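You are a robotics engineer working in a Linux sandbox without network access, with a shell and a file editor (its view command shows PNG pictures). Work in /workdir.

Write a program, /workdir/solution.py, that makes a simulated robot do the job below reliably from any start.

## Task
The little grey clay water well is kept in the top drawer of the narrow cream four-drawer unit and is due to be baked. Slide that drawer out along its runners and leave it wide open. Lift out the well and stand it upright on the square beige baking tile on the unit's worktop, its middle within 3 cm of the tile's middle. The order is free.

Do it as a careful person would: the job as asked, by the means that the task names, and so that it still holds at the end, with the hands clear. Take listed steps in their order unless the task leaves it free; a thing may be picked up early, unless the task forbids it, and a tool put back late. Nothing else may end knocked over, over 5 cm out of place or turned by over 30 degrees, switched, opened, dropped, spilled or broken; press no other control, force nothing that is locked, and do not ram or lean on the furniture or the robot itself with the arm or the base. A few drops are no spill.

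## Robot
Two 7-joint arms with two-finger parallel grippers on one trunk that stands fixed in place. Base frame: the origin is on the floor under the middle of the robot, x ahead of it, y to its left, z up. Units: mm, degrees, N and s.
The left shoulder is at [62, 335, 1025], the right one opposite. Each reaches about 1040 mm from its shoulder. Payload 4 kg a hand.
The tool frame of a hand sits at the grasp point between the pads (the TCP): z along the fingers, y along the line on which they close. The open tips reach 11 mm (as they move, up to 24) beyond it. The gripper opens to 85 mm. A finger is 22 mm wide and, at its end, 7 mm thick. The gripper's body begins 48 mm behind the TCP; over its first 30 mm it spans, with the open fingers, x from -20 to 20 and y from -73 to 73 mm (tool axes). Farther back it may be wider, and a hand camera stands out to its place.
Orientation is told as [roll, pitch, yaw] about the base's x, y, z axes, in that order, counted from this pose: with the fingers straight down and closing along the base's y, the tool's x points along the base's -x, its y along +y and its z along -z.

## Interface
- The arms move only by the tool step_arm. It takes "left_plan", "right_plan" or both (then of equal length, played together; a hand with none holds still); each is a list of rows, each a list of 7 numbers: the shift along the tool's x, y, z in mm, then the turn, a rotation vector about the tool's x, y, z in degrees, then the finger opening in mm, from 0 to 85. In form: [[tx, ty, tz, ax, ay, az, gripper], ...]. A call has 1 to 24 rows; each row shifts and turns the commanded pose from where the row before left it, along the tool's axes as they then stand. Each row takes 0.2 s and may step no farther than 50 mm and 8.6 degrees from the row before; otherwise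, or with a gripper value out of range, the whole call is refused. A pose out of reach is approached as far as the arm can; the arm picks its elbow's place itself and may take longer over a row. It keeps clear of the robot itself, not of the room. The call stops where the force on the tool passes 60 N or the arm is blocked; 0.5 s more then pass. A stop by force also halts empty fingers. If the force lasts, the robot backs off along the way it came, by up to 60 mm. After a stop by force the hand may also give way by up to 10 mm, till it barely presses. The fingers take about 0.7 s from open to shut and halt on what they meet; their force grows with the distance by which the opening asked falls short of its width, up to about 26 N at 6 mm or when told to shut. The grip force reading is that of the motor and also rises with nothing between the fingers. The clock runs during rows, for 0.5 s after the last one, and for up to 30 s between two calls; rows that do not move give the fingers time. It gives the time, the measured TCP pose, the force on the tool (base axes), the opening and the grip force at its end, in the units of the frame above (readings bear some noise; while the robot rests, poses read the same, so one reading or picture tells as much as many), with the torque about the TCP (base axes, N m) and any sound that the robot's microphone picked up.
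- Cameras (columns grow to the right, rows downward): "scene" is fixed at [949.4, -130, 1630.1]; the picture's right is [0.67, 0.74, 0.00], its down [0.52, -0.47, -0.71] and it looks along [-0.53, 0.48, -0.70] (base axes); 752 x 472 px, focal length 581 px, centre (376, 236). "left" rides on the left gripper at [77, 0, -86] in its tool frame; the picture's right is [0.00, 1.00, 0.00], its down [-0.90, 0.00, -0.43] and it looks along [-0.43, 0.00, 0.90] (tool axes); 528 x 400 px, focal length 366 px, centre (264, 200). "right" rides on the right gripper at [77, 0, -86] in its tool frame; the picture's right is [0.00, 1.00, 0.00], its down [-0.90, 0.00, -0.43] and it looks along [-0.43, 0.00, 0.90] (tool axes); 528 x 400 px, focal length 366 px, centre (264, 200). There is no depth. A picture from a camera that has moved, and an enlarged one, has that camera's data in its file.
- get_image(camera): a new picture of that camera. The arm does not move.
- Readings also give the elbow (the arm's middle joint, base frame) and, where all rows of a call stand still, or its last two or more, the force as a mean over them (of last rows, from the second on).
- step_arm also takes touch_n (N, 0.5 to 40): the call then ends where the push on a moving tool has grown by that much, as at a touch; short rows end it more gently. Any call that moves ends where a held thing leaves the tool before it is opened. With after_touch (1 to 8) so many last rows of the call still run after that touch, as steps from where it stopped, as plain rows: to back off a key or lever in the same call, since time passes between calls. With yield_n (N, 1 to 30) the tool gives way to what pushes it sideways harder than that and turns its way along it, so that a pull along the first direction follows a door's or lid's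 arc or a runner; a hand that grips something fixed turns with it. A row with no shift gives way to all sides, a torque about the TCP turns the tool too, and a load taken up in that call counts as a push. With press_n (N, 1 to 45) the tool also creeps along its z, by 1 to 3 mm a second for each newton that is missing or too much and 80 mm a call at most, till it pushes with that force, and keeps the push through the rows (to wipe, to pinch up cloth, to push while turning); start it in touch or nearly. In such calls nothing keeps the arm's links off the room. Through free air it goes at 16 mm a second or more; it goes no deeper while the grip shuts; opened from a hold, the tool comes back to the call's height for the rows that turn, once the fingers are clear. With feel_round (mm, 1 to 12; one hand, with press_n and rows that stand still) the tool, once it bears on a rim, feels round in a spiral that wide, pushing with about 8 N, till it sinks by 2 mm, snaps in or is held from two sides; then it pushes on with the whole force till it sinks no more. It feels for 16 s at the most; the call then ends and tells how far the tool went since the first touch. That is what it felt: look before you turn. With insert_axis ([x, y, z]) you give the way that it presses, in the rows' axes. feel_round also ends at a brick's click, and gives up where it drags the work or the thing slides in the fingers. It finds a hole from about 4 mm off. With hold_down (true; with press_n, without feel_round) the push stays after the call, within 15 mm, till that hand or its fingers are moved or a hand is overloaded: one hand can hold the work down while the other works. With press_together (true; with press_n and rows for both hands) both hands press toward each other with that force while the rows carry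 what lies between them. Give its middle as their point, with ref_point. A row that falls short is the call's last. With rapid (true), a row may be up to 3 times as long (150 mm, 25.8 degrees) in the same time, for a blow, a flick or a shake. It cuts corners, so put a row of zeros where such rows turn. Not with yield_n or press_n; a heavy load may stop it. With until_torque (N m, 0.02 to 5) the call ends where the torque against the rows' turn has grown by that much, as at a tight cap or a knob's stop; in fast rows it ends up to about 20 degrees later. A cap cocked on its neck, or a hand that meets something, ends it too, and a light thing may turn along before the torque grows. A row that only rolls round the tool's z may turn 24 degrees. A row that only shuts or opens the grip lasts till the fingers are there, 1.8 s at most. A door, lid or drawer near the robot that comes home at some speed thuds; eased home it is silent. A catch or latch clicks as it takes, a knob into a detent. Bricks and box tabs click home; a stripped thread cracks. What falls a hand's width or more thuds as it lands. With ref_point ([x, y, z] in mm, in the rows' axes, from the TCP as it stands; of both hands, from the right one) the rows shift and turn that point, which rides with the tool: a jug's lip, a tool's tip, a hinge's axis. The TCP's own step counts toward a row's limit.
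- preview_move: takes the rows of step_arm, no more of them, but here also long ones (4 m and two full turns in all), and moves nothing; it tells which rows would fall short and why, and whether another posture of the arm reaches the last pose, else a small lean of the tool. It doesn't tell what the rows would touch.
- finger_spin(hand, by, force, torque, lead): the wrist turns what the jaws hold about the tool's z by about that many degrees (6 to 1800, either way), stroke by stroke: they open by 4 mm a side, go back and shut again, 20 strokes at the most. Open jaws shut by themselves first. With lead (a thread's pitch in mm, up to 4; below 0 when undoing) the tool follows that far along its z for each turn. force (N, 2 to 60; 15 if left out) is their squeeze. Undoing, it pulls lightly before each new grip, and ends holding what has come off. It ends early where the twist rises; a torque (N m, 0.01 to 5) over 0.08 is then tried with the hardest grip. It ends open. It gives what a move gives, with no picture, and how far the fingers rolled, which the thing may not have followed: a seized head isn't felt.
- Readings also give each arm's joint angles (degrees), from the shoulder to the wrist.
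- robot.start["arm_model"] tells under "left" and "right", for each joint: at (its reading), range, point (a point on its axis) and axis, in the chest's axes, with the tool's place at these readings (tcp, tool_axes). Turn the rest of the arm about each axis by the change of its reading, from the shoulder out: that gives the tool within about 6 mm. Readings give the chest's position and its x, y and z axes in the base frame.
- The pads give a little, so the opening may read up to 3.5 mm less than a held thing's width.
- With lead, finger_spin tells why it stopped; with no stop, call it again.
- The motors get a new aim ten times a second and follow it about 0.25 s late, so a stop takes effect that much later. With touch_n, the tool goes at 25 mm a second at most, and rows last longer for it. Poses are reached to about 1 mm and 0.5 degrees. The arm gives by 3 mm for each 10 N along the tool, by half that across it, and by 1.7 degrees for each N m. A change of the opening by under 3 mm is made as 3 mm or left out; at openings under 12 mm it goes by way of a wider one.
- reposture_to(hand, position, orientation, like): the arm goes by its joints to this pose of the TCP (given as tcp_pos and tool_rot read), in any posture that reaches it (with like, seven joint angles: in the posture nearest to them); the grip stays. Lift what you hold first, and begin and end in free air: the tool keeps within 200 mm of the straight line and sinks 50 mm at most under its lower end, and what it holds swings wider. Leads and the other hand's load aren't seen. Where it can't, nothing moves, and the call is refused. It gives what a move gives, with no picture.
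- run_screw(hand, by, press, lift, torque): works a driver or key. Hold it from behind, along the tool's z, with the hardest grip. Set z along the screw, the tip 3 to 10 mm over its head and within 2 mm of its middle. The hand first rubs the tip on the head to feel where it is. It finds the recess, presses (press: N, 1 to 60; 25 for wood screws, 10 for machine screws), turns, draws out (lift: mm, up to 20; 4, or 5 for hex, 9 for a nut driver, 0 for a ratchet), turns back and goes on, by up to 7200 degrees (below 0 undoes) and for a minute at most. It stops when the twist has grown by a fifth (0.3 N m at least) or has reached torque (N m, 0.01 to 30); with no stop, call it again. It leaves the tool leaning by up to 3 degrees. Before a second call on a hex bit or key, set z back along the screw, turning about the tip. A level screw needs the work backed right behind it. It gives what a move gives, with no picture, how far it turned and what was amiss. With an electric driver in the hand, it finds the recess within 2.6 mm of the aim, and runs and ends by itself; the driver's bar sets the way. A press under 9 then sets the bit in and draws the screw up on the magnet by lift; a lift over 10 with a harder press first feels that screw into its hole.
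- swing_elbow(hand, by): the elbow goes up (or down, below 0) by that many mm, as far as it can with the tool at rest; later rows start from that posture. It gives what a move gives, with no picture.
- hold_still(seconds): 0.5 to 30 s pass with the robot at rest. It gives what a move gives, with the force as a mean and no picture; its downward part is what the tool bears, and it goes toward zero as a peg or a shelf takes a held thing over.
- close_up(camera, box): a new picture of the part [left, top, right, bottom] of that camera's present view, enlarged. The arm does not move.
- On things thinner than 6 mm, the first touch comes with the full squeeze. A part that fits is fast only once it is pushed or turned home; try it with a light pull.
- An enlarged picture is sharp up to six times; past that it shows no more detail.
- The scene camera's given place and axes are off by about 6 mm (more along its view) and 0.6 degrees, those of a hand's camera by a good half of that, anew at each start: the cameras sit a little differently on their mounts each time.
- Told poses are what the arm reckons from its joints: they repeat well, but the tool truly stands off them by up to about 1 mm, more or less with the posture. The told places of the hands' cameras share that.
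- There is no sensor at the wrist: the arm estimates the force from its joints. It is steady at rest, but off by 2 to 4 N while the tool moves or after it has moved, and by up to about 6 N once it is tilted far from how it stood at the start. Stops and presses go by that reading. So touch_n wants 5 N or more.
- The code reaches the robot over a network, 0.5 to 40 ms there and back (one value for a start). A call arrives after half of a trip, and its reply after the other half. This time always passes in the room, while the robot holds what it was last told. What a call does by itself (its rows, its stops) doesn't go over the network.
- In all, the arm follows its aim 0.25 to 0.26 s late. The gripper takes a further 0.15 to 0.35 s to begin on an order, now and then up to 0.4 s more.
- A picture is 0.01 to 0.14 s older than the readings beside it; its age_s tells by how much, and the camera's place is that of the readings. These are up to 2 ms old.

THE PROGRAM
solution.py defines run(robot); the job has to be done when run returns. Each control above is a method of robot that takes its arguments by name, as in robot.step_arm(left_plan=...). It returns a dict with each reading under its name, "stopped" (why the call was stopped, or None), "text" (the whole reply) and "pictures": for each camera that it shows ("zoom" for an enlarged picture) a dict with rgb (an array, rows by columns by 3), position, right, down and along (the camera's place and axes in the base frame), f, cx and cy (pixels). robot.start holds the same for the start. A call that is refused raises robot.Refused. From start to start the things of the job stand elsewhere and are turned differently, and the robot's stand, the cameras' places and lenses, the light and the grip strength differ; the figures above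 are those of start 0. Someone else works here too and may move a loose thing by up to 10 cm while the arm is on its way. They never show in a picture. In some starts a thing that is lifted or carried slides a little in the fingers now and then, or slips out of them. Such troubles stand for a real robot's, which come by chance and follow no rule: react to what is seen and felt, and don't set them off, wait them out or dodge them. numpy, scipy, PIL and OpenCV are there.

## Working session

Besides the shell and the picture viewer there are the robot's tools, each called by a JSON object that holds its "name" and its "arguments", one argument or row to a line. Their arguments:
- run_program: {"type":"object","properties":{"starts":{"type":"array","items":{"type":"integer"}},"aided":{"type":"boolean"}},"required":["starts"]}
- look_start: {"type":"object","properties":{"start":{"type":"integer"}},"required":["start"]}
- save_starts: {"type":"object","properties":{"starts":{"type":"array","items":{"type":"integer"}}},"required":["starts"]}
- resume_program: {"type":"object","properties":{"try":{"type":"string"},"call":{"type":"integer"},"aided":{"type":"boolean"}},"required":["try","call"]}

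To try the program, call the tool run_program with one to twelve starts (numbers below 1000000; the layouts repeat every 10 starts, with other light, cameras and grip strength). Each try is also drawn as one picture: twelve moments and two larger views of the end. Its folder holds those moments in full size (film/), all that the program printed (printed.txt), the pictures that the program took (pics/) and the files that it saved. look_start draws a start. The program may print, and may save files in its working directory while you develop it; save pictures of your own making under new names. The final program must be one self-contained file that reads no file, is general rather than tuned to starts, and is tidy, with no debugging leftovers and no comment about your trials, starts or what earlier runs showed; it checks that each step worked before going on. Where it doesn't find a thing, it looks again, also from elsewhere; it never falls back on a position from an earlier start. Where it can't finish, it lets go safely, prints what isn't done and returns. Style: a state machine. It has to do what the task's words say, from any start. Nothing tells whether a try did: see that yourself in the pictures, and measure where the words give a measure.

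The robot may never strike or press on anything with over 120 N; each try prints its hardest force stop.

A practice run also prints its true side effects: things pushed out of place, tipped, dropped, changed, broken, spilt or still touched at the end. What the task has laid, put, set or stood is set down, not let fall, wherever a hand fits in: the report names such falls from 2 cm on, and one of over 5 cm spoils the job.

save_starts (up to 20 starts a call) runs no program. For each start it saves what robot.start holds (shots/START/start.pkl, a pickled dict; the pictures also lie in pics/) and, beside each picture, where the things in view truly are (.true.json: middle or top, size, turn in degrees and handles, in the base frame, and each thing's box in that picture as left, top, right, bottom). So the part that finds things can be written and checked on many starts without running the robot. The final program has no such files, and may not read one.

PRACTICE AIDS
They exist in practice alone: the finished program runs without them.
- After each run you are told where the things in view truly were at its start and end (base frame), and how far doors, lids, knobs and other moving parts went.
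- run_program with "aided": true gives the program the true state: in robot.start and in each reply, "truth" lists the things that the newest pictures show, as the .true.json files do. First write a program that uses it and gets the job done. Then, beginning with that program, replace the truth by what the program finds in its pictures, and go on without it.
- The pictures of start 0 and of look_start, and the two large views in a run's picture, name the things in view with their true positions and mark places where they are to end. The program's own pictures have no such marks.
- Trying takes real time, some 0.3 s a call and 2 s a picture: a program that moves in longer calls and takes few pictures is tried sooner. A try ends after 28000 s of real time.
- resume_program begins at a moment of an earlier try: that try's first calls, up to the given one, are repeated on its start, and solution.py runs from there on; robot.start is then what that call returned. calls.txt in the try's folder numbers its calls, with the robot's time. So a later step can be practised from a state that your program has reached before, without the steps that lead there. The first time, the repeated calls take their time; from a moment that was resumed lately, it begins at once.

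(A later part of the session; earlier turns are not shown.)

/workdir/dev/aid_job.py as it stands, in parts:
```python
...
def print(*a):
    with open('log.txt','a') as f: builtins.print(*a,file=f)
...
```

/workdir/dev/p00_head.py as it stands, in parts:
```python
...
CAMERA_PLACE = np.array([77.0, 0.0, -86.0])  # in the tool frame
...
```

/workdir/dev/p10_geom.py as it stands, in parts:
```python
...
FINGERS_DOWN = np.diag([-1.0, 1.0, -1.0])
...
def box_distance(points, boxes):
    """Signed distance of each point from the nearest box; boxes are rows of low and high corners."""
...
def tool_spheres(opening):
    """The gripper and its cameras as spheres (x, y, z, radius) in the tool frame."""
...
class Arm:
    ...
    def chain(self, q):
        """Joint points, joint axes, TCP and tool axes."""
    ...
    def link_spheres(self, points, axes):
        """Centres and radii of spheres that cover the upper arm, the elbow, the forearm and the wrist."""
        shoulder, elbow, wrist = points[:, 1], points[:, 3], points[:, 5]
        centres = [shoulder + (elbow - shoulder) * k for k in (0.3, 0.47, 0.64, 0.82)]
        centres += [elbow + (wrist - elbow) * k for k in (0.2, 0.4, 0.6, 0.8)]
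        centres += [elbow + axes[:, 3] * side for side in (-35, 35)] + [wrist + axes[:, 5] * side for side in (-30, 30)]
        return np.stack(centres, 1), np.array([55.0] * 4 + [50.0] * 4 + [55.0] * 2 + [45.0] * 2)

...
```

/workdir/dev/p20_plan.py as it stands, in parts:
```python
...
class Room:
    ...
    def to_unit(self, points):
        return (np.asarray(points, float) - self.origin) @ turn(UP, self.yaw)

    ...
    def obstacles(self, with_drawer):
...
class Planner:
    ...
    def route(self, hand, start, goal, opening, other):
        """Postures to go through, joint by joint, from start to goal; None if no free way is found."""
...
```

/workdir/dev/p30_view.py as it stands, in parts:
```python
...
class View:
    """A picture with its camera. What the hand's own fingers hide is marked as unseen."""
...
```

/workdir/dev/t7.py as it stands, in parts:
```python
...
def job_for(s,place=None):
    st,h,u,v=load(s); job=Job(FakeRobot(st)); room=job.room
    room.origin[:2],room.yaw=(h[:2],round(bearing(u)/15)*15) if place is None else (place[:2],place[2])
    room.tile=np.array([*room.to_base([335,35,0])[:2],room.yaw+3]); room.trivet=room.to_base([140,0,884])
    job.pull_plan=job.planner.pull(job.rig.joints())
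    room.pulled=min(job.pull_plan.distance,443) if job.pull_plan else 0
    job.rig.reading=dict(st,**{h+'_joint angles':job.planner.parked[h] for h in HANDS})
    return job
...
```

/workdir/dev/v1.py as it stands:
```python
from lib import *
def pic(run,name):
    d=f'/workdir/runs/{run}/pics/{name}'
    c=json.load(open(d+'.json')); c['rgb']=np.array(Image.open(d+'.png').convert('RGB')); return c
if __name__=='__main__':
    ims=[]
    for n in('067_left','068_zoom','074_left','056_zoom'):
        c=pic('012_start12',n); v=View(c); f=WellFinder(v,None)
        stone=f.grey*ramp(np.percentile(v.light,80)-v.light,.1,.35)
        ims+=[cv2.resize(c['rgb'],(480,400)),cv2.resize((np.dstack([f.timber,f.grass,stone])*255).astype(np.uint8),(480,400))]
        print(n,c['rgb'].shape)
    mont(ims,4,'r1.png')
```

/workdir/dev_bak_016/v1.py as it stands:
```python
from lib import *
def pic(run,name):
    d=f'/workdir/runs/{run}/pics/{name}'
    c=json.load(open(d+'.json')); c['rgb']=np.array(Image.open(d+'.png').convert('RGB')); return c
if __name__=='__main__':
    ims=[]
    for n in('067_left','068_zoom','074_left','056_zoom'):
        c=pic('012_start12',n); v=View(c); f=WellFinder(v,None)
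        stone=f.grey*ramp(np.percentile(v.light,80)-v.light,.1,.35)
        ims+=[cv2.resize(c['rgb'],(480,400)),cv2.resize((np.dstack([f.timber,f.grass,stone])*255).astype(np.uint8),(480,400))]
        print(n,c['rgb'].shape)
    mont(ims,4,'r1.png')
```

{"name": "run_program", "arguments": {
  "starts": [1060,2171,3282,4393,5404,6515,7626,8737,9848,10959]
}}

```text
start 1060: the program ran to its end; ended at 95 s after 47 calls; force stops 0; side effects: none; picture: runs/016_start1060/film.png
truly, at the start (base frame, mm): top drawer middle [714.0, 481.0, 748.0], slid to 0.0 (shut 0.0, open 445.0); baking tile top [760.0, 577.0, 876.0], turned -45.0 degrees; clay oven temperature dial middle [512.0, 538.0, 1062.0], turned to 0.0 degrees (shut 0.0, open 270.0); clay oven timer dial middle [512.0, 538.0, 964.0], turned to 0.0 degrees (shut 0.0, open 270.0); clay oven door middle [366.0, 704.0, 1013.0], turned to -0.0 degrees (shut 0.0, open 88.0); sheeter crank middle [659.0, -61.0, 881.0], turned to 0.0 degrees (shut 0.0, open 360.0); trivet middle [647.0, 414.0, 879.0], turned -45.0 degrees; rear roller middle [712.0, -65.0, 865.0], turned to 0.0 degrees (shut 0.0, open 360.0)
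truly, at the end (base frame, mm): top drawer middle [426.0, 193.0, 748.0], slid to 407.6 (shut 0.0, open 445.0); clay water well middle [763.0, 575.0, 901.0], turned -98.0 degrees; baking tile top [760.0, 577.0, 876.0], turned -45.0 degrees; clay oven temperature dial middle [512.0, 538.0, 1062.0], turned to 0.0 degrees (shut 0.0, open 270.0); clay oven timer dial middle [512.0, 538.0, 964.0], turned to 0.0 degrees (shut 0.0, open 270.0); clay oven door middle [366.0, 704.0, 1013.0], turned to -0.0 degrees (shut 0.0, open 88.0); trivet middle [647.0, 414.0, 879.0], turned -45.0 degrees
truly, parts that move: top drawer slides from 0 (shut) to 445 (open) mm: 0 at the start, 0 to 407.6 on the way, 407.6 at the end; clay oven temperature dial turns from 0 (shut) to 270 (open) degrees: 0 at the start, 0 to 0 on the way, 0 at the end; clay oven timer dial turns from 0 (shut) to 270 (open) degrees: 0 at the start, 0 to 0 on the way, 0 at the end; clay oven door turns from 0 (shut) to 88 (open) degrees: -0 at the start, -0 to -0 on the way, -0 at the end; sheeter crank turns from 0 (shut) to 360 (open) degrees: 0 at the start, 0 to 0 on the way, 0 at the end; rear roller turns from 0 (shut) to 360 (open) degrees: 0 at the start, 0 to 0 on the way, 0 at the end; second drawer slides from 0 (shut) to 445 (open) mm: 0 at the start, 0 to 0 on the way, 0 at the end; third drawer slides from 0 (shut) to 445 (open) mm: 0 at the start, 0 to 0 on the way, 0 at the end
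The drawer is out by 407 mm.
The well stands 4 mm from the tile's middle.

start 2171: the program ran to its end; ended at 146 s after 73 calls; force stops 0; side effects: none; picture: runs/016_start2171/film.png
truly, at the start (base frame, mm): top drawer middle [785.0, 411.0, 748.0], slid to 0.0 (shut 0.0, open 445.0); baking tile top [831.0, 506.0, 876.0], turned -45.0 degrees; clay oven temperature dial middle [583.0, 468.0, 1062.0], turned to 0.0 degrees (shut 0.0, open 270.0); clay oven timer dial middle [583.0, 468.0, 964.0], turned to 0.0 degrees (shut 0.0, open 270.0); clay oven door middle [437.0, 634.0, 1013.0], turned to -0.0 degrees (shut 0.0, open 88.0); trivet middle [718.0, 343.0, 879.0], turned -45.0 degrees; sheeter crank middle [729.0, -132.0, 881.0], turned to 0.0 degrees (shut 0.0, open 360.0); baking tile middle [831.0, 506.0, 873.0], turned -42.0 degrees
truly, at the end (base frame, mm): top drawer middle [472.0, 97.0, 748.0], slid to 442.8 (shut 0.0, open 445.0); clay water well middle [830.0, 503.0, 901.0], turned -108.0 degrees; baking tile top [831.0, 506.0, 876.0], turned -45.0 degrees; clay oven temperature dial middle [583.0, 468.0, 1062.0], turned to 0.0 degrees (shut 0.0, open 270.0); clay oven door middle [437.0, 634.0, 1013.0], turned to -0.0 degrees (shut 0.0, open 88.0); clay oven timer dial middle [583.0, 468.0, 964.0], turned to 0.0 degrees (shut 0.0, open 270.0)
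truly, parts that move: top drawer slides from 0 (shut) to 445 (open) mm: 0 at the start, 0 to 442.8 on the way, 442.8 at the end; clay oven temperature dial turns from 0 (shut) to 270 (open) degrees: 0 at the start, 0 to 0 on the way, 0 at the end; clay oven timer dial turns from 0 (shut) to 270 (open) degrees: 0 at the start, 0 to 0 on the way, 0 at the end; clay oven door turns from 0 (shut) to 88 (open) degrees: -0 at the start, -0 to -0 on the way, -0 at the end; sheeter crank turns from 0 (shut) to 360 (open) degrees: 0 at the start, 0 to 0 on the way, 0 at the end; second drawer slides from 0 (shut) to 445 (open) mm: 0 at the start, 0 to 0 on the way, 0 at the end; third drawer slides from 0 (shut) to 445 (open) mm: 0 at the start, 0 to 0 on the way, 0 at the end; dial turns from 0 (shut) to 355 (open) degrees: 0 at the start, 0 to 0 on the way, 0 at the end
The drawer is out by 443 mm.
The well stands 1 mm from the tile's middle.

start 3282: the program ran to its end; ended at 107 s after 50 calls; force stops 0; side effects: none; picture: runs/016_start3282/film.png
truly, at the start (base frame, mm): top drawer middle [895.0, -15.0, 748.0], slid to 0.0 (shut 0.0, open 445.0); baking tile top [995.0, 20.0, 876.0], turned -90.0 degrees; sheeter crank middle [472.0, -359.0, 881.0], turned to 0.0 degrees (shut 0.0, open 360.0); rear roller middle [507.0, -400.0, 865.0], turned to 0.0 degrees (shut 0.0, open 360.0); clay oven temperature dial middle [793.0, 168.0, 1062.0], turned to 0.0 degrees (shut 0.0, open 270.0); clay oven timer dial middle [793.0, 168.0, 964.0], turned to 0.0 degrees (shut 0.0, open 270.0)
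truly, at the end (base frame, mm): top drawer middle [454.0, -15.0, 748.0], slid to 441.5 (shut 0.0, open 445.0); clay water well middle [997.0, 16.0, 901.0], turned 73.0 degrees; baking tile top [995.0, 19.0, 876.0], turned -90.0 degrees; sheeter crank middle [472.0, -359.0, 881.0], turned to 0.0 degrees (shut 0.0, open 360.0); rear roller middle [507.0, -400.0, 865.0], turned to 0.0 degrees (shut 0.0, open 360.0); thickness dial middle [490.0, -476.0, 857.0], turned to 0.0 degrees (shut 0.0, open 90.0); clay oven door middle [807.0, 389.0, 1013.0], turned to -0.0 degrees (shut 0.0, open 88.0)
truly, parts that move: top drawer slides from 0 (shut) to 445 (open) mm: 0 at the start, 0 to 441.5 on the way, 441.5 at the end; sheeter crank turns from 0 (shut) to 360 (open) degrees: 0 at the start, 0 to 0 on the way, 0 at the end; rear roller turns from 0 (shut) to 360 (open) degrees: 0 at the start, 0 to 0 on the way, 0 at the end; clay oven temperature dial turns from 0 (shut) to 270 (open) degrees: 0 at the start, 0 to 0 on the way, 0 at the end; clay oven timer dial turns from 0 (shut) to 270 (open) degrees: 0 at the start, 0 to 0 on the way, 0 at the end; kitchen scale tare button slides from 0 (shut) to 2 (open) mm: -0 at the start, -0 to -0 on the way, -0 at the end; clay oven door turns from 0 (shut) to 88 (open) degrees: -0 at the start, -0 to -0 on the way, -0 at the end; second drawer slides from 0 (shut) to 445 (open) mm: 0 at the start, 0 to 0 on the way, 0 at the end
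The drawer is out by 443 mm.
The well stands 5 mm from the tile's middle.

start 4393: the program ran to its end; ended at 136 s after 69 calls; force stops 0; side effects: none; picture: runs/016_start4393/film.png
truly, at the start (base frame, mm): top drawer middle [785.0, 552.0, 748.0], slid to 0.0 (shut 0.0, open 445.0); baking tile top [831.0, 647.0, 876.0], turned -45.0 degrees; clay oven temperature dial middle [583.0, 609.0, 1062.0], turned to 0.0 degrees (shut 0.0, open 270.0); clay oven timer dial middle [583.0, 609.0, 964.0], turned to 0.0 degrees (shut 0.0, open 270.0); clay oven door middle [437.0, 775.0, 1013.0], turned to -0.0 degrees (shut 0.0, open 88.0); sheeter crank middle [729.0, 9.0, 881.0], turned to 0.0 degrees (shut 0.0, open 360.0); trivet middle [718.0, 484.0, 879.0], turned -45.0 degrees
truly, at the end (base frame, mm): top drawer middle [470.0, 237.0, 748.0], slid to 445.0 (shut 0.0, open 445.0); clay water well middle [819.0, 654.0, 901.0], turned 154.0 degrees; baking tile top [831.0, 647.0, 876.0], turned -45.0 degrees; clay oven temperature dial middle [583.0, 609.0, 1062.0], turned to 0.0 degrees (shut 0.0, open 270.0); clay oven timer dial middle [583.0, 609.0, 964.0], turned to 0.0 degrees (shut 0.0, open 270.0); clay oven door middle [437.0, 775.0, 1013.0], turned to -0.0 degrees (shut 0.0, open 88.0); trivet middle [718.0, 484.0, 879.0], turned -45.0 degrees
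truly, parts that move: top drawer slides from 0 (shut) to 445 (open) mm: 0 at the start, 0 to 445 on the way, 445 at the end; clay oven temperature dial turns from 0 (shut) to 270 (open) degrees: 0 at the start, 0 to 0 on the way, 0 at the end; clay oven timer dial turns from 0 (shut) to 270 (open) degrees: 0 at the start, 0 to 0 on the way, 0 at the end; clay oven door turns from 0 (shut) to 88 (open) degrees: -0 at the start, -0 to -0 on the way, -0 at the end; sheeter crank turns from 0 (shut) to 360 (open) degrees: 0 at the start, 0 to 0 on the way, 0 at the end; second drawer slides from 0 (shut) to 445 (open) mm: 0 at the start, 0 to 0 on the way, 0 at the end; third drawer slides from 0 (shut) to 445 (open) mm: 0 at the start, 0 to 0 on the way, 0 at the end; dial turns from 0 (shut) to 355 (open) degrees: 0 at the start, 0 to 0 on the way, 0 at the end
The drawer is out by 443 mm.
The well stands 12 mm from the tile's middle.

start 5404: the program ran to its end; ended at 104 s after 54 calls; force stops 1, the hardest at 107 N; side effects: none; picture: runs/016_start5404/film.png
truly, at the start (base frame, mm): top drawer middle [749.0, 375.0, 748.0], slid to 0.0 (shut 0.0, open 445.0); baking tile top [795.0, 471.0, 876.0], turned -45.0 degrees; clay oven temperature dial middle [547.0, 432.0, 1062.0], turned to 0.0 degrees (shut 0.0, open 270.0); clay oven timer dial middle [547.0, 432.0, 964.0], turned to 0.0 degrees (shut 0.0, open 270.0); clay oven door middle [402.0, 598.0, 1013.0], turned to -0.0 degrees (shut 0.0, open 88.0); trivet middle [682.0, 308.0, 879.0], turned -45.0 degrees; baking tile middle [795.0, 471.0, 873.0], turned -42.0 degrees; sheeter crank middle [694.0, -167.0, 881.0], turned to 0.0 degrees (shut 0.0, open 360.0)
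truly, at the end (base frame, mm): top drawer middle [436.0, 61.0, 748.0], slid to 443.9 (shut 0.0, open 445.0); clay water well middle [803.0, 468.0, 901.0], turned -37.0 degrees; baking tile top [795.0, 471.0, 876.0], turned -45.0 degrees; clay oven temperature dial middle [547.0, 432.0, 1062.0], turned to 0.0 degrees (shut 0.0, open 270.0); clay oven door middle [402.0, 598.0, 1013.0], turned to -0.0 degrees (shut 0.0, open 88.0); clay oven timer dial middle [547.0, 432.0, 964.0], turned to 0.0 degrees (shut 0.0, open 270.0); trivet middle [682.0, 308.0, 879.0], turned -45.0 degrees
truly, parts that move: top drawer slides from 0 (shut) to 445 (open) mm: 0 at the start, 0 to 443.9 on the way, 443.9 at the end; clay oven temperature dial turns from 0 (shut) to 270 (open) degrees: 0 at the start, 0 to 0 on the way, 0 at the end; clay oven timer dial turns from 0 (shut) to 270 (open) degrees: 0 at the start, 0 to 0 on the way, 0 at the end; clay oven door turns from 0 (shut) to 88 (open) degrees: -0 at the start, -0 to -0 on the way, -0 at the end; sheeter crank turns from 0 (shut) to 360 (open) degrees: 0 at the start, 0 to 0 on the way, 0 at the end; rear roller turns from 0 (shut) to 360 (open) degrees: 0 at the start, 0 to 0 on the way, 0 at the end; second drawer slides from 0 (shut) to 445 (open) mm: 0 at the start, 0 to 0 on the way, 0 at the end; third drawer slides from 0 (shut) to 445 (open) mm: 0 at the start, 0 to 0 on the way, 0 at the end
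While standing back: the left arm did not reach its posture: stopped (left hand): the force on the tool passed its limit at 107 N (the readings are from after the stop); the commanded pose is now the measured one.
The drawer is out by 444 mm.
The well stands 6 mm from the tile's middle.

start 6515: the program ran to its end; ended at 123 s after 67 calls; force stops 0; side effects: none; picture: runs/016_start6515/film.png
truly, at the start (base frame, mm): top drawer middle [895.0, 185.0, 748.0], slid to 0.0 (shut 0.0, open 445.0); baking tile top [995.0, 220.0, 876.0], turned -90.0 degrees; sheeter crank middle [472.0, -159.0, 881.0], turned to 0.0 degrees (shut 0.0, open 360.0); clay oven temperature dial middle [793.0, 368.0, 1062.0], turned to 0.0 degrees (shut 0.0, open 270.0); rear roller middle [507.0, -200.0, 865.0], turned to 0.0 degrees (shut 0.0, open 360.0); clay oven timer dial middle [793.0, 368.0, 964.0], turned to 0.0 degrees (shut 0.0, open 270.0); thickness dial middle [490.0, -276.0, 857.0], turned to 0.0 degrees (shut 0.0, open 90.0); trivet middle [800.0, 185.0, 879.0], turned -90.0 degrees
truly, at the end (base frame, mm): top drawer middle [452.0, 185.0, 748.0], slid to 443.6 (shut 0.0, open 445.0); clay water well middle [995.0, 221.0, 901.0], turned -2.0 degrees; baking tile top [995.0, 220.0, 876.0], turned -90.0 degrees; thickness dial middle [490.0, -276.0, 857.0], turned to 0.0 degrees (shut 0.0, open 90.0); clay oven temperature dial middle [793.0, 368.0, 1062.0], turned to 0.0 degrees (shut 0.0, open 270.0); rear roller middle [507.0, -200.0, 865.0], turned to 0.0 degrees (shut 0.0, open 360.0); sheeter crank middle [472.0, -159.0, 881.0], turned to 0.0 degrees (shut 0.0, open 360.0); sanding block middle [515.0, -390.0, 771.0],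 turned -78.0 degrees
truly, parts that move: top drawer slides from 0 (shut) to 445 (open) mm: 0 at the start, 0 to 443.6 on the way, 443.6 at the end; sheeter crank turns from 0 (shut) to 360 (open) degrees: 0 at the start, 0 to 0 on the way, 0 at the end; clay oven temperature dial turns from 0 (shut) to 270 (open) degrees: 0 at the start, 0 to 0 on the way, 0 at the end; rear roller turns from 0 (shut) to 360 (open) degrees: 0 at the start, 0 to 0 on the way, 0 at the end; clay oven timer dial turns from 0 (shut) to 270 (open) degrees: 0 at the start, 0 to 0 on the way, 0 at the end; thickness dial turns from 0 (shut) to 90 (open) degrees: 0 at the start, 0 to 0 on the way, 0 at the end; clay oven door turns from 0 (shut) to 88 (open) degrees: -0 at the start, -0 to -0 on the way, -0 at the end; second drawer slides from 0 (shut) to 445 (open) mm: 0 at the start, 0 to 0 on the way, 0 at the end
While carrying the well: the well slipped out of the fingers.
The drawer is out by 444 mm.
The well stands 3 mm from the tile's middle.

start 7626: the program ran to its end; ended at 101 s after 48 calls; force stops 0; side effects: none; picture: runs/016_start7626/film.png
truly, at the start (base frame, mm): top drawer middle [845.0, 135.0, 748.0], slid to 0.0 (shut 0.0, open 445.0); baking tile top [945.0, 170.0, 876.0], turned -90.0 degrees; sheeter crank middle [422.0, -209.0, 881.0], turned to 0.0 degrees (shut 0.0, open 360.0); clay oven temperature dial middle [743.0, 318.0, 1062.0], turned to 0.0 degrees (shut 0.0, open 270.0); rear roller middle [457.0, -250.0, 865.0], turned to 0.0 degrees (shut 0.0, open 360.0); clay oven timer dial middle [743.0, 318.0, 964.0], turned to 0.0 degrees (shut 0.0, open 270.0); thickness dial middle [440.0, -326.0, 857.0], turned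 to 0.0 degrees (shut 0.0, open 90.0); clay oven door middle [757.0, 539.0, 1013.0], turned to -0.0 degrees (shut 0.0, open 88.0); trivet middle [750.0, 135.0, 879.0], turned -90.0 degrees
truly, at the end (base frame, mm): top drawer middle [427.0, 135.0, 748.0], slid to 417.8 (shut 0.0, open 445.0); clay water well middle [948.0, 172.0, 901.0], turned -70.0 degrees; baking tile top [945.0, 170.0, 876.0], turned -90.0 degrees; thickness dial middle [440.0, -326.0, 857.0], turned to 0.0 degrees (shut 0.0, open 90.0); rear roller middle [457.0, -250.0, 865.0], turned to 0.0 degrees (shut 0.0, open 360.0); clay oven temperature dial middle [743.0, 318.0, 1062.0], turned to 0.0 degrees (shut 0.0, open 270.0); sheeter crank middle [422.0, -209.0, 881.0], turned to 0.0 degrees (shut 0.0, open 360.0); clay oven door middle [757.0, 539.0, 1013.0], turned to -0.0 degrees (shut 0.0, open 88.0); sanding block middle [465.0, -440.0, 771.0], turned -78.0 degrees; clay oven timer dial middle [743.0, 318.0, 964.0], turned to 0.0 degrees (shut 0.0, open 270.0)
truly, parts that move: top drawer slides from 0 (shut) to 445 (open) mm: 0 at the start, 0 to 417.8 on the way, 417.8 at the end; sheeter crank turns from 0 (shut) to 360 (open) degrees: 0 at the start, 0 to 0 on the way, 0 at the end; clay oven temperature dial turns from 0 (shut) to 270 (open) degrees: 0 at the start, 0 to 0 on the way, 0 at the end; rear roller turns from 0 (shut) to 360 (open) degrees: 0 at the start, 0 to 0 on the way, 0 at the end; clay oven timer dial turns from 0 (shut) to 270 (open) degrees: 0 at the start, 0 to 0 on the way, 0 at the end; thickness dial turns from 0 (shut) to 90 (open) degrees: 0 at the start, 0 to 0 on the way, 0 at the end; clay oven door turns from 0 (shut) to 88 (open) degrees: -0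 at the start, -0 to -0 on the way, -0 at the end; kitchen scale tare button slides from 0 (shut) to 2 (open) mm: -0 at the start, -0 to -0 on the way, -0 at the end
The drawer is out by 419 mm.
The well stands 4 mm from the tile's middle.

start 8737: the program ran to its end; ended at 99 s after 50 calls; force stops 0; side effects: none; picture: runs/016_start8737/film.png
truly, at the start (base frame, mm): top drawer middle [945.0, 135.0, 748.0], slid to 0.0 (shut 0.0, open 445.0); baking tile top [1045.0, 170.0, 876.0], turned -90.0 degrees; sheeter crank middle [522.0, -209.0, 881.0], turned to 0.0 degrees (shut 0.0, open 360.0); rear roller middle [557.0, -250.0, 865.0], turned to 0.0 degrees (shut 0.0, open 360.0); thickness dial middle [540.0, -326.0, 857.0], turned to 0.0 degrees (shut 0.0, open 90.0); clay oven temperature dial middle [843.0, 319.0, 1062.0], turned to 0.0 degrees (shut 0.0, open 270.0); clay oven timer dial middle [843.0, 319.0, 964.0], turned to 0.0 degrees (shut 0.0, open 270.0)
truly, at the end (base frame, mm): top drawer middle [501.0, 135.0, 748.0], slid to 444.1 (shut 0.0, open 445.0); clay water well middle [1049.0, 168.0, 901.0], turned -38.0 degrees; baking tile top [1045.0, 170.0, 876.0], turned -90.0 degrees; sheeter crank middle [522.0, -209.0, 881.0], turned to 0.0 degrees (shut 0.0, open 360.0); rear roller middle [557.0, -250.0, 865.0], turned to 0.0 degrees (shut 0.0, open 360.0)
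truly, parts that move: top drawer slides from 0 (shut) to 445 (open) mm: 0 at the start, 0 to 444.1 on the way, 444.1 at the end; sheeter crank turns from 0 (shut) to 360 (open) degrees: 0 at the start, 0 to 0 on the way, 0 at the end; rear roller turns from 0 (shut) to 360 (open) degrees: 0 at the start, 0 to 0 on the way, 0 at the end; thickness dial turns from 0 (shut) to 90 (open) degrees: 0 at the start, 0 to 0 on the way, 0 at the end; clay oven temperature dial turns from 0 (shut) to 270 (open) degrees: 0 at the start, 0 to 0 on the way, 0 at the end; clay oven timer dial turns from 0 (shut) to 270 (open) degrees: 0 at the start, 0 to 0 on the way, 0 at the end; second drawer slides from 0 (shut) to 445 (open) mm: 0 at the start, 0 to 0 on the way, 0 at the end; third drawer slides from 0 (shut) to 445 (open) mm: 0 at the start, 0 to 0 on the way, 0 at the end
The drawer is out by 444 mm.
The well stands 2 mm from the tile's middle.

start 9848: the program ran to its end; ended at 101 s after 47 calls; force stops 0; side effects: none; picture: runs/016_start9848/film.png
truly, at the start (base frame, mm): top drawer middle [895.0, -115.0, 748.0], slid to 0.0 (shut 0.0, open 445.0); baking tile top [995.0, -80.0, 876.0], turned -90.0 degrees; sheeter crank middle [472.0, -459.0, 881.0], turned to 0.0 degrees (shut 0.0, open 360.0); clay oven temperature dial middle [793.0, 68.0, 1062.0], turned to 0.0 degrees (shut 0.0, open 270.0); rear roller middle [507.0, -500.0, 865.0], turned to 0.0 degrees (shut 0.0, open 360.0); clay oven timer dial middle [793.0, 68.0, 964.0], turned to 0.0 degrees (shut 0.0, open 270.0); clay oven door middle [807.0, 289.0, 1013.0], turned to -0.0 degrees (shut 0.0, open 88.0)
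truly, at the end (base frame, mm): top drawer middle [451.0, -115.0, 748.0], slid to 444.1 (shut 0.0, open 445.0); clay water well middle [1000.0, -79.0, 901.0], turned 8.0 degrees; baking tile top [995.0, -80.0, 876.0], turned -90.0 degrees; sheeter crank middle [472.0, -459.0, 881.0], turned to 0.0 degrees (shut 0.0, open 360.0); rear roller middle [507.0, -500.0, 865.0], turned to 0.0 degrees (shut 0.0, open 360.0); thickness dial middle [490.0, -576.0, 857.0], turned to 0.0 degrees (shut 0.0, open 90.0)
truly, parts that move: top drawer slides from 0 (shut) to 445 (open) mm: 0 at the start, 0 to 444.1 on the way, 444.1 at the end; sheeter crank turns from 0 (shut) to 360 (open) degrees: 0 at the start, 0 to 0 on the way, 0 at the end; clay oven temperature dial turns from 0 (shut) to 270 (open) degrees: 0 at the start, 0 to 0 on the way, 0 at the end; rear roller turns from 0 (shut) to 360 (open) degrees: 0 at the start, 0 to 0 on the way, 0 at the end; clay oven timer dial turns from 0 (shut) to 270 (open) degrees: 0 at the start, 0 to 0 on the way, 0 at the end; clay oven door turns from 0 (shut) to 88 (open) degrees: -0 at the start, -0 to -0 on the way, -0 at the end; second drawer slides from 0 (shut) to 445 (open) mm: 0 at the start, 0 to 0 on the way, 0 at the end; third drawer slides from 0 (shut) to 445 (open) mm: 0 at the start, 0 to 0 on the way, 0 at the end
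The drawer is out by 444 mm.
The well stands 3 mm from the tile's middle.

start 10959: the program ran to its end; ended at 95 s after 47 calls; force stops 0; side effects: none; picture: runs/016_start10959/film.png
truly, at the start (base frame, mm): top drawer middle [785.0, 481.0, 748.0], slid to 0.0 (shut 0.0, open 445.0); baking tile top [831.0, 576.0, 876.0], turned -45.0 degrees; clay oven door middle [437.0, 704.0, 1013.0], turned to -0.0 degrees (shut 0.0, open 88.0); clay oven temperature dial middle [583.0, 538.0, 1062.0], turned to 0.0 degrees (shut 0.0, open 270.0); clay oven timer dial middle [583.0, 538.0, 964.0], turned to 0.0 degrees (shut 0.0, open 270.0); sheeter crank middle [729.0, -61.0, 881.0], turned to 0.0 degrees (shut 0.0, open 360.0); trivet middle [718.0, 414.0, 879.0], turned -45.0 degrees
truly, at the end (base frame, mm): top drawer middle [471.0, 167.0, 748.0], slid to 444.6 (shut 0.0, open 445.0); clay water well middle [834.0, 576.0, 901.0], turned 50.0 degrees; baking tile top [831.0, 576.0, 876.0], turned -45.0 degrees; clay oven temperature dial middle [583.0, 538.0, 1062.0], turned to 0.0 degrees (shut 0.0, open 270.0); clay oven timer dial middle [583.0, 538.0, 964.0], turned to 0.0 degrees (shut 0.0, open 270.0); clay oven door middle [437.0, 704.0, 1013.0], turned to -0.0 degrees (shut 0.0, open 88.0); trivet middle [718.0, 414.0, 879.0], turned -45.0 degrees
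truly, parts that move: top drawer slides from 0 (shut) to 445 (open) mm: 0 at the start, 0 to 444.6 on the way, 444.6 at the end; clay oven door turns from 0 (shut) to 88 (open) degrees: -0 at the start, -0 to -0 on the way, -0 at the end; clay oven temperature dial turns from 0 (shut) to 270 (open) degrees: 0 at the start, 0 to 0 on the way, 0 at the end; clay oven timer dial turns from 0 (shut) to 270 (open) degrees: 0 at the start, 0 to 0 on the way, 0 at the end; sheeter crank turns from 0 (shut) to 360 (open) degrees: 0 at the start, 0 to 0 on the way, 0 at the end; second drawer slides from 0 (shut) to 445 (open) mm: 0 at the start, 0 to 0 on the way, 0 at the end; third drawer slides from 0 (shut) to 445 (open) mm: 0 at the start, 0 to 0 on the way, 0 at the end; dial turns from 0 (shut) to 355 (open) degrees: 0 at the start, 0 to 0 on the way, 0 at the end
The drawer is out by 444 mm.
The well stands 4 mm from the tile's middle.
```

```bash
cd /workdir/runs/016_start5404; cat printed.txt; tail -18 calls.txt; ls film pics | tr '\n' ' '; sed -n '/set_down ==>/,$p' ../013_start44/log.txt | cut -c1-170
```

```text
While standing back: the left arm did not reach its posture: stopped (left hand): the force on the tool passed its limit at 107 N (the readings are from after the stop); the commanded pose is now the measured one.
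The drawer is out by 444 mm.
The well stands 6 mm from the tile's middle.
37 78.7 s step_arm
38 78.7 s get_image
39 83.0 s step_arm
40 84.3 s step_arm
41 86.7 s step_arm
42 86.7 s get_image
43 86.8 s close_up
44 89.8 s reposture_to
45 89.8 s get_image
46 92.4 s reposture_to
47 95.7 s reposture_to
48 97.0 s step_arm
49 97.0 s get_image
50 97.2 s close_up
51 101.2 s reposture_to
52 104.0 s reposture_to
53 104.1 s get_image
54 104.3 s close_up
film: 00_0s.png 01_12s.png 02_18s.png 03_30s.png 04_43s.png 05_49s.png 06_62s.png 07_69s.png 08_83s.png 09_96s.png 10_101s.png 11_104s.png  pics: 000_left.json 000_left.png 000_right.json 000_right.png 000_scene.json 000_scene.png 009_left.json 009_left.png 011_left.json 011_left.png 031_left.json 031_left.png 032_zoom.json 032_zoom.png 038_left.json 038_left.png 039_zoom.json 039_zoom.png 041_left.json 041_left.png 043_left.json 043_left.png 050_left.json 050_left.png 055_left.json 055_left.png 056_zoom.json 056_zoom.png 059_left.json 059_left.png 064_left.json 064_left.png 065_zoom.json 065_zoom.png 069_scene.json 069_scene.png 070_zoom.json 070_zoom.png set_down ==> LOCATE_WELL (0.0s)
      get_image {'camera': 'left'}
find_tile [795.1 470.1  49. ] 0.74 (0.2s)
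      close_up {'camera': 'left', 'box': [170, 129, 359, 319]}
fit score 985 fit 0.83 base [797.9 466.9 876. ] unit [336.   30.7 876. ] upright True yaw 133 (0.5s)
locate_well ==> PLAN (0.7s)
plan ==> STAND_BACK (0.0s)
route 2 (0.2s)
      repo l 92.8 [603.5, 334.5, 1181.1] F [-1.1, 1.2, 2.1] w 60.5 q [14 22 22 58 -5 86 -2] dq 1 
      repo l 95.0 [399.5, 440.0, 1195.1] F [0.3, 0.0, 2.4] w 60.5 q [-17   7   1  72   0 101  18] dq 1 
      get_image {'camera': 'scene'}
find_tile [796.6 468.2  48.1] 0.86 (0.2s)
      close_up {'camera': 'scene', 'box': [583, 204, 646, 267]}
fit score 1061 fit 0.73 base [800.  468.1 876. ] unit [338.3  30.1 876. ] upright True yaw 131 (0.4s)
stand_back ==> DONE (0.8s)
```

View /workdir/runs/016_start5404/film.png

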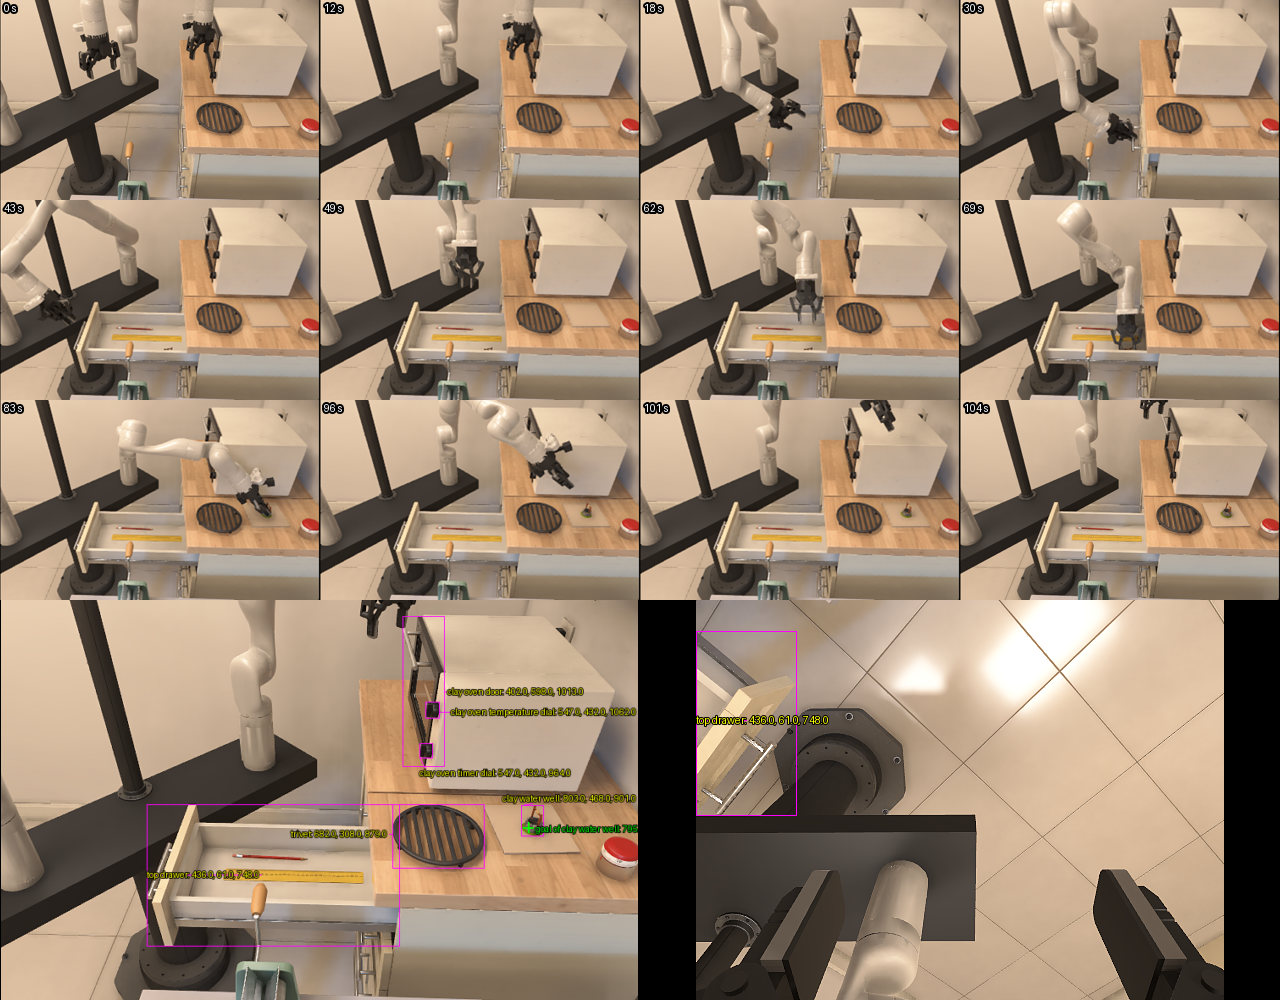

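```bash
cp /workdir/solution.py /workdir/dev/final_016.py; cat > /workdir/solution.py <<'E'
def run(robot):
    r=robot.start
    for k in ('t','stopped','left_tcp_pos','left_tool_rot','left_force','left_torque','left_width','left_joint angles','left_elbow','right_joint angles'): print(k,r.get(k))
    print([l for l in r['text'].splitlines() if 'sound' in l or 'heard' in l])
    robot.get_image(camera='scene')
E
```

```text
(no output)
```

{"name": "resume_program", "arguments": {
  "try": "016_start5404",
  "call": 41
}}

```text
start 5404: the program ran to its end; ended at 87 s after 1 calls; force stops 0; side effects: none; picture: runs/017_start5404/film.png
truly, at the start (base frame, mm): top drawer middle [749.0, 375.0, 748.0], slid to 0.0 (shut 0.0, open 445.0); baking tile top [795.0, 471.0, 876.0], turned -45.0 degrees; clay oven temperature dial middle [547.0, 432.0, 1062.0], turned to 0.0 degrees (shut 0.0, open 270.0); clay oven timer dial middle [547.0, 432.0, 964.0], turned to 0.0 degrees (shut 0.0, open 270.0); clay oven door middle [402.0, 598.0, 1013.0], turned to -0.0 degrees (shut 0.0, open 88.0); trivet middle [682.0, 308.0, 879.0], turned -45.0 degrees; baking tile middle [795.0, 471.0, 873.0], turned -42.0 degrees; sheeter crank middle [694.0, -167.0, 881.0], turned to 0.0 degrees (shut 0.0, open 360.0)
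truly, at the end (base frame, mm): top drawer middle [436.0, 61.0, 748.0], slid to 443.9 (shut 0.0, open 445.0); clay water well middle [803.0, 468.0, 901.0], turned -37.0 degrees; baking tile top [795.0, 471.0, 876.0], turned -45.0 degrees; baking tile middle [795.0, 471.0, 873.0], turned -42.0 degrees; trivet middle [682.0, 308.0, 879.0], turned -45.0 degrees; clay oven timer dial middle [547.0, 432.0, 964.0], turned to 0.0 degrees (shut 0.0, open 270.0); clay oven temperature dial middle [547.0, 432.0, 1062.0], turned to 0.0 degrees (shut 0.0, open 270.0); dial middle [961.0, 481.0, 918.0], turned to 0.0 degrees (shut 0.0, open 355.0); kitchen timer middle [961.0, 481.0, 887.0], turned -45.0 degrees; second drawer middle [749.0, 375.0, 612.0], slid to 0.0 (shut 0.0, open 445.0); clay oven door middle [402.0, 598.0, 1013.0], turned to -0.0 degrees (shut 0.0, open 88.0)
truly, parts that move: top drawer slides from 0 (shut) to 445 (open) mm: 0 at the start, 0 to 443.9 on the way, 443.9 at the end; clay oven temperature dial turns from 0 (shut) to 270 (open) degrees: 0 at the start, 0 to 0 on the way, 0 at the end; clay oven timer dial turns from 0 (shut) to 270 (open) degrees: 0 at the start, 0 to 0 on the way, 0 at the end; clay oven door turns from 0 (shut) to 88 (open) degrees: -0 at the start, -0 to -0 on the way, -0 at the end; sheeter crank turns from 0 (shut) to 360 (open) degrees: 0 at the start, 0 to 0 on the way, 0 at the end; rear roller turns from 0 (shut) to 360 (open) degrees: 0 at the start, 0 to 0 on the way, 0 at the end; second drawer slides from 0 (shut) to 445 (open) mm: 0 at the start, 0 to 0 on the way, 0 at the end; third drawer slides from 0 (shut) to 445 (open) mm: 0 at the start, 0 to 0 on the way, 0 at the end
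t 86.7
stopped None
left_tcp_pos [755.4, 427.6, 997.4]
left_tool_rot [0.3, 43.6, -139.2]
left_force [2.1, 1.5, -1.4]
left_torque [-0.1, 0.01, 0.09]
left_width 60.5
left_joint angles [40.9, 59.1, 82.8, 81.3, -56.0, 44.8, -3.8]
left_elbow [342.2, 99.9, 1236.0]
right_joint angles [-14.8, 6.6, 4.2, 72.1, -0.7, 101.3, 18.6]
[]
```

{"name": "resume_program", "arguments": {
  "try": "016_start5404",
  "call": 44
}}

```text
start 5404: the program ran to its end; ended at 90 s after 1 calls; force stops 0; side effects: none; picture: runs/018_start5404/film.png
truly, at the start (base frame, mm): top drawer middle [749.0, 375.0, 748.0], slid to 0.0 (shut 0.0, open 445.0); baking tile top [795.0, 471.0, 876.0], turned -45.0 degrees; clay oven temperature dial middle [547.0, 432.0, 1062.0], turned to 0.0 degrees (shut 0.0, open 270.0); clay oven timer dial middle [547.0, 432.0, 964.0], turned to 0.0 degrees (shut 0.0, open 270.0); clay oven door middle [402.0, 598.0, 1013.0], turned to -0.0 degrees (shut 0.0, open 88.0); trivet middle [682.0, 308.0, 879.0], turned -45.0 degrees; baking tile middle [795.0, 471.0, 873.0], turned -42.0 degrees; sheeter crank middle [694.0, -167.0, 881.0], turned to 0.0 degrees (shut 0.0, open 360.0)
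truly, at the end (base frame, mm): top drawer middle [436.0, 61.0, 748.0], slid to 443.9 (shut 0.0, open 445.0); clay water well middle [803.0, 468.0, 901.0], turned -37.0 degrees; baking tile top [795.0, 471.0, 876.0], turned -45.0 degrees; clay oven timer dial middle [547.0, 432.0, 964.0], turned to 0.0 degrees (shut 0.0, open 270.0); clay oven temperature dial middle [547.0, 432.0, 1062.0], turned to 0.0 degrees (shut 0.0, open 270.0); ruler middle [460.0, 113.0, 730.0], turned 45.0 degrees; pencil middle [378.0, 110.0, 732.0], turned 43.0 degrees; trivet middle [682.0, 308.0, 879.0], turned -45.0 degrees; clay oven door middle [402.0, 598.0, 1013.0], turned to -0.0 degrees (shut 0.0, open 88.0)
truly, parts that move: top drawer slides from 0 (shut) to 445 (open) mm: 0 at the start, 0 to 443.9 on the way, 443.9 at the end; clay oven temperature dial turns from 0 (shut) to 270 (open) degrees: 0 at the start, 0 to 0 on the way, 0 at the end; clay oven timer dial turns from 0 (shut) to 270 (open) degrees: 0 at the start, 0 to 0 on the way, 0 at the end; clay oven door turns from 0 (shut) to 88 (open) degrees: -0 at the start, -0 to -0 on the way, -0 at the end; sheeter crank turns from 0 (shut) to 360 (open) degrees: 0 at the start, 0 to 0 on the way, 0 at the end; dial turns from 0 (shut) to 355 (open) degrees: 0 at the start, 0 to 0 on the way, 0 at the end; second drawer slides from 0 (shut) to 445 (open) mm: 0 at the start, 0 to 0 on the way, 0 at the end
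t 90.4
stopped None
left_tcp_pos [431.1, 209.6, 983.6]
left_tool_rot [16.1, -18.0, -152.4]
left_force [2.7, -1.1, 0.3]
left_torque [0.1, 0.27, -0.24]
left_width 60.5
left_joint angles [26.8, 21.4, 36.5, 101.3, -34.6, 76.8, -8.3]
left_elbow [203.2, 264.9, 1415.0]
right_joint angles [-14.8, 6.6, 4.2, 72.1, -0.7, 101.3, 18.6]
[]
```

```bash
cd /workdir/dev; cp final_016.py ../solution.py; cat > k1.py <<'E'
from t7 import *
from v1 import pic
CAM=Rotation.from_matrix(np.array([[0,-.9,-.43],[1,0,0],[0,-.43,.9]])).as_matrix()
job=job_for(4); room=job.room; pl=job.planner; arm=pl.arms['left']
for n in('055_left','059_left'):
    V=View(pic('016_start5404',n)); tool=V.axes@CAM.T; p=V.position-tool@CAMERA_PLACE; print(n,p,room.to_unit(p),Rotation.from_matrix(tool@FINGERS_DOWN).as_euler('xyz',degrees=True))
q0=np.array([40.9,59.1,82.8,81.3,-56.0,44.8,-3.8]); q1=np.array([26.8,21.4,36.5,101.3,-34.6,76.8,-8.3])
print('route',pl.route('left',q0,pl.parked['left'],60.5,pl.parked['right']))
q=q0+(q1-q0)*np.linspace(0,1,21)[:,None]
pts,ax,tcp,tool=arm.chain(q); c,r=arm.link_spheres(pts,ax); ob=room.obstacles(True)
for i in range(21):
    d=np.array([box_distance(room.to_unit(c[i]),[b])-r for b in ob]); b,k=np.unravel_index(d.argmin(),d.shape)
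    S=tool_spheres(60.5); cs=room.to_unit(tcp[i]+S[:,:3]@tool[i].T); e=np.array([box_distance(cs,[b])-S[:,3] for b in ob]); b2,k2=np.unravel_index(e.argmin(),e.shape)
    print(i,tcp[i],room.to_unit(tcp[i]),'link %.0f box %d sph %d'%(d.min(),b,k),room.to_unit(c[i,k]),'tool %.0f box %d'%(e.min(),b2),S[k2],cs[k2])
E
python k1.py
```

```text
055_left [755.1 427.2 998.1] [276.   32.6 998.1] [   0.4   43.6 -139.2]
059_left [587.7 352.5 933.1] [104.8  98.2 933.1] [   0.9    1.5 -138.3]
route [array([ 28.1,  22.1,  38.8, 101. , -35.3,  77.8,  -7.3]), array([-18.1,   6.7,   0.1,  72. ,  -0. , 101.3,  18.2])]
0 [755.2 428.2 996.7] [276.8  33.3 996.7] link 79 box 6 sph 11 [  67.8   80.5 1222.1] tool 48 box 6 [ -5. -58. -76.  11.] [ 225.3   95.6 1048.1]
1 [741.5 424.6 983.9] [264.6  40.4 983.9] link 72 box 6 sph 11 [  70.7   89.2 1222.1] tool 41 box 6 [ -5. -58. -76.  11.] [ 216.1  103.  1037.6]
2 [727.6 419.2 972.1] [250.9  46.4 972.1] link 66 box 6 sph 11 [  72.9   97.4 1222. ] tool 35 box 6 [ -5. -58. -76.  11.] [ 205.7  109.5 1028.1]
3 [713.5 412.  961.7] [235.9  51.3 961.7] link 61 box 6 sph 11 [  74.5  105.2 1222. ] tool 29 box 6 [ -5. -58. -76.  11.] [ 194.1  115.  1019.7]
4 [699.2 403.4 952.6] [219.6  55.3 952.6] link 57 box 6 sph 11 [  75.4  112.6 1222. ] tool 24 box 6 [ -5. -58. -76.  11.] [ 181.6  119.8 1012.2]
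5 [684.7 393.4 944.8] [202.3  58.5 944.8] link 55 box 6 sph 11 [  75.7  119.6 1222.2] tool 20 box 6 [ -5. -58. -76.  11.] [ 168.3  123.8 1006. ]
6 [670.  382.3 938.5] [184.   61.1 938.5] link 53 box 6 sph 11 [  75.4  126.1 1222.6] tool 17 box 6 [  5. -58. -76.  11.] [ 163.5  127.3 1004.5]
7 [655.  370.2 933.7] [164.9  63.1 933.7] link 52 box 6 sph 11 [  74.5  132.3 1223.1] tool 14 box 6 [  5. -58. -76.  11.] [ 148.9  130.3 1000. ]
8 [639.8 357.5 930.4] [145.1  64.8 930.4] link 53 box 6 sph 11 [  73.1  138.1 1223.9] tool 14 box 6 [  5. -58. -76.  11.] [133.7 132.9 996.8]
9 [624.3 344.1 928.5] [124.8  66.3 928.5] link 54 box 6 sph 11 [  71.1  143.5 1224.9] tool 16 box 7 [  5. -58. -76.  11.] [118.1 135.2 994.7]
10 [608.6 330.4 928.1] [104.   67.8 928.1] link 56 box 6 sph 11 [  68.5  148.6 1226.3] tool 17 box 7 [  5. -58. -76.  11.] [102.  137.4 993.8]
11 [592.5 316.6 929. ] [ 82.8  69.3 929. ] link 60 box 6 sph 11 [  65.4  153.4 1227.9] tool 18 box 6 [  54.  -22. -155.   25.] [ 126.6  115.9 1081.8]
12 [576.1 302.7 931.2] [ 61.4  71.1 931.2] link 59 box 8 sph 11 [  61.9  158.  1229.8] tool 19 box 7 [  54.  -22. -155.   25.] [ 114.2  118.1 1081. ]
13 [559.3 289.  934.7] [ 39.8  73.3 934.7] link 59 box 8 sph 11 [  57.8  162.3 1232.1] tool 19 box 7 [  54.  -22. -155.   25.] [ 101.4  120.3 1081. ]
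14 [542.2 275.6 939.2] [ 18.2  75.9 939.2] link 60 box 8 sph 11 [  53.3  166.5 1234.6] tool 23 box 7 [  54.  -22. -155.   25.] [  88.1  122.4 1082. ]
15 [524.7 262.7 944.8] [ -3.3  79.2 944.8] link 61 box 8 sph 11 [  48.3  170.5 1237.5] tool 30 box 7 [  54.  -22. -155.   25.] [  74.5  124.7 1083.7]
16 [506.7 250.3 951.2] [-24.7  83.2 951.2] link 64 box 8 sph 11 [  42.8  174.4 1240.8] tool 40 box 7 [  54.  -22. -155.   25.] [  60.6  127.2 1086.2]
17 [488.4 238.7 958.5] [-45.9  87.9 958.5] link 67 box 8 sph 11 [  36.9  178.1 1244.3] tool 51 box 7 [  54.  -22. -155.   25.] [  46.5  129.9 1089.4]
18 [469.7 227.9 966.3] [-66.8  93.5 966.3] link 72 box 8 sph 11 [  30.6  181.9 1248.2] tool 63 box 7 [  54.  -22. -155.   25.] [  32.1  133.  1093.2]
19 [450.5 218.1 974.7] [-87.3 100.1 974.7] link 77 box 8 sph 11 [  23.8  185.6 1252.3] tool 76 box 7 [  54.  -22. -155.   25.] [  17.7  136.4 1097.5]
20 [431.  209.2 983.4] [-107.3  107.6  983.4] link 83 box 8 sph 11 [  16.6  189.3 1256.6] tool 90 box 7 [  54.  -22. -155.   25.] [   3.2  140.4 1102.3]
```

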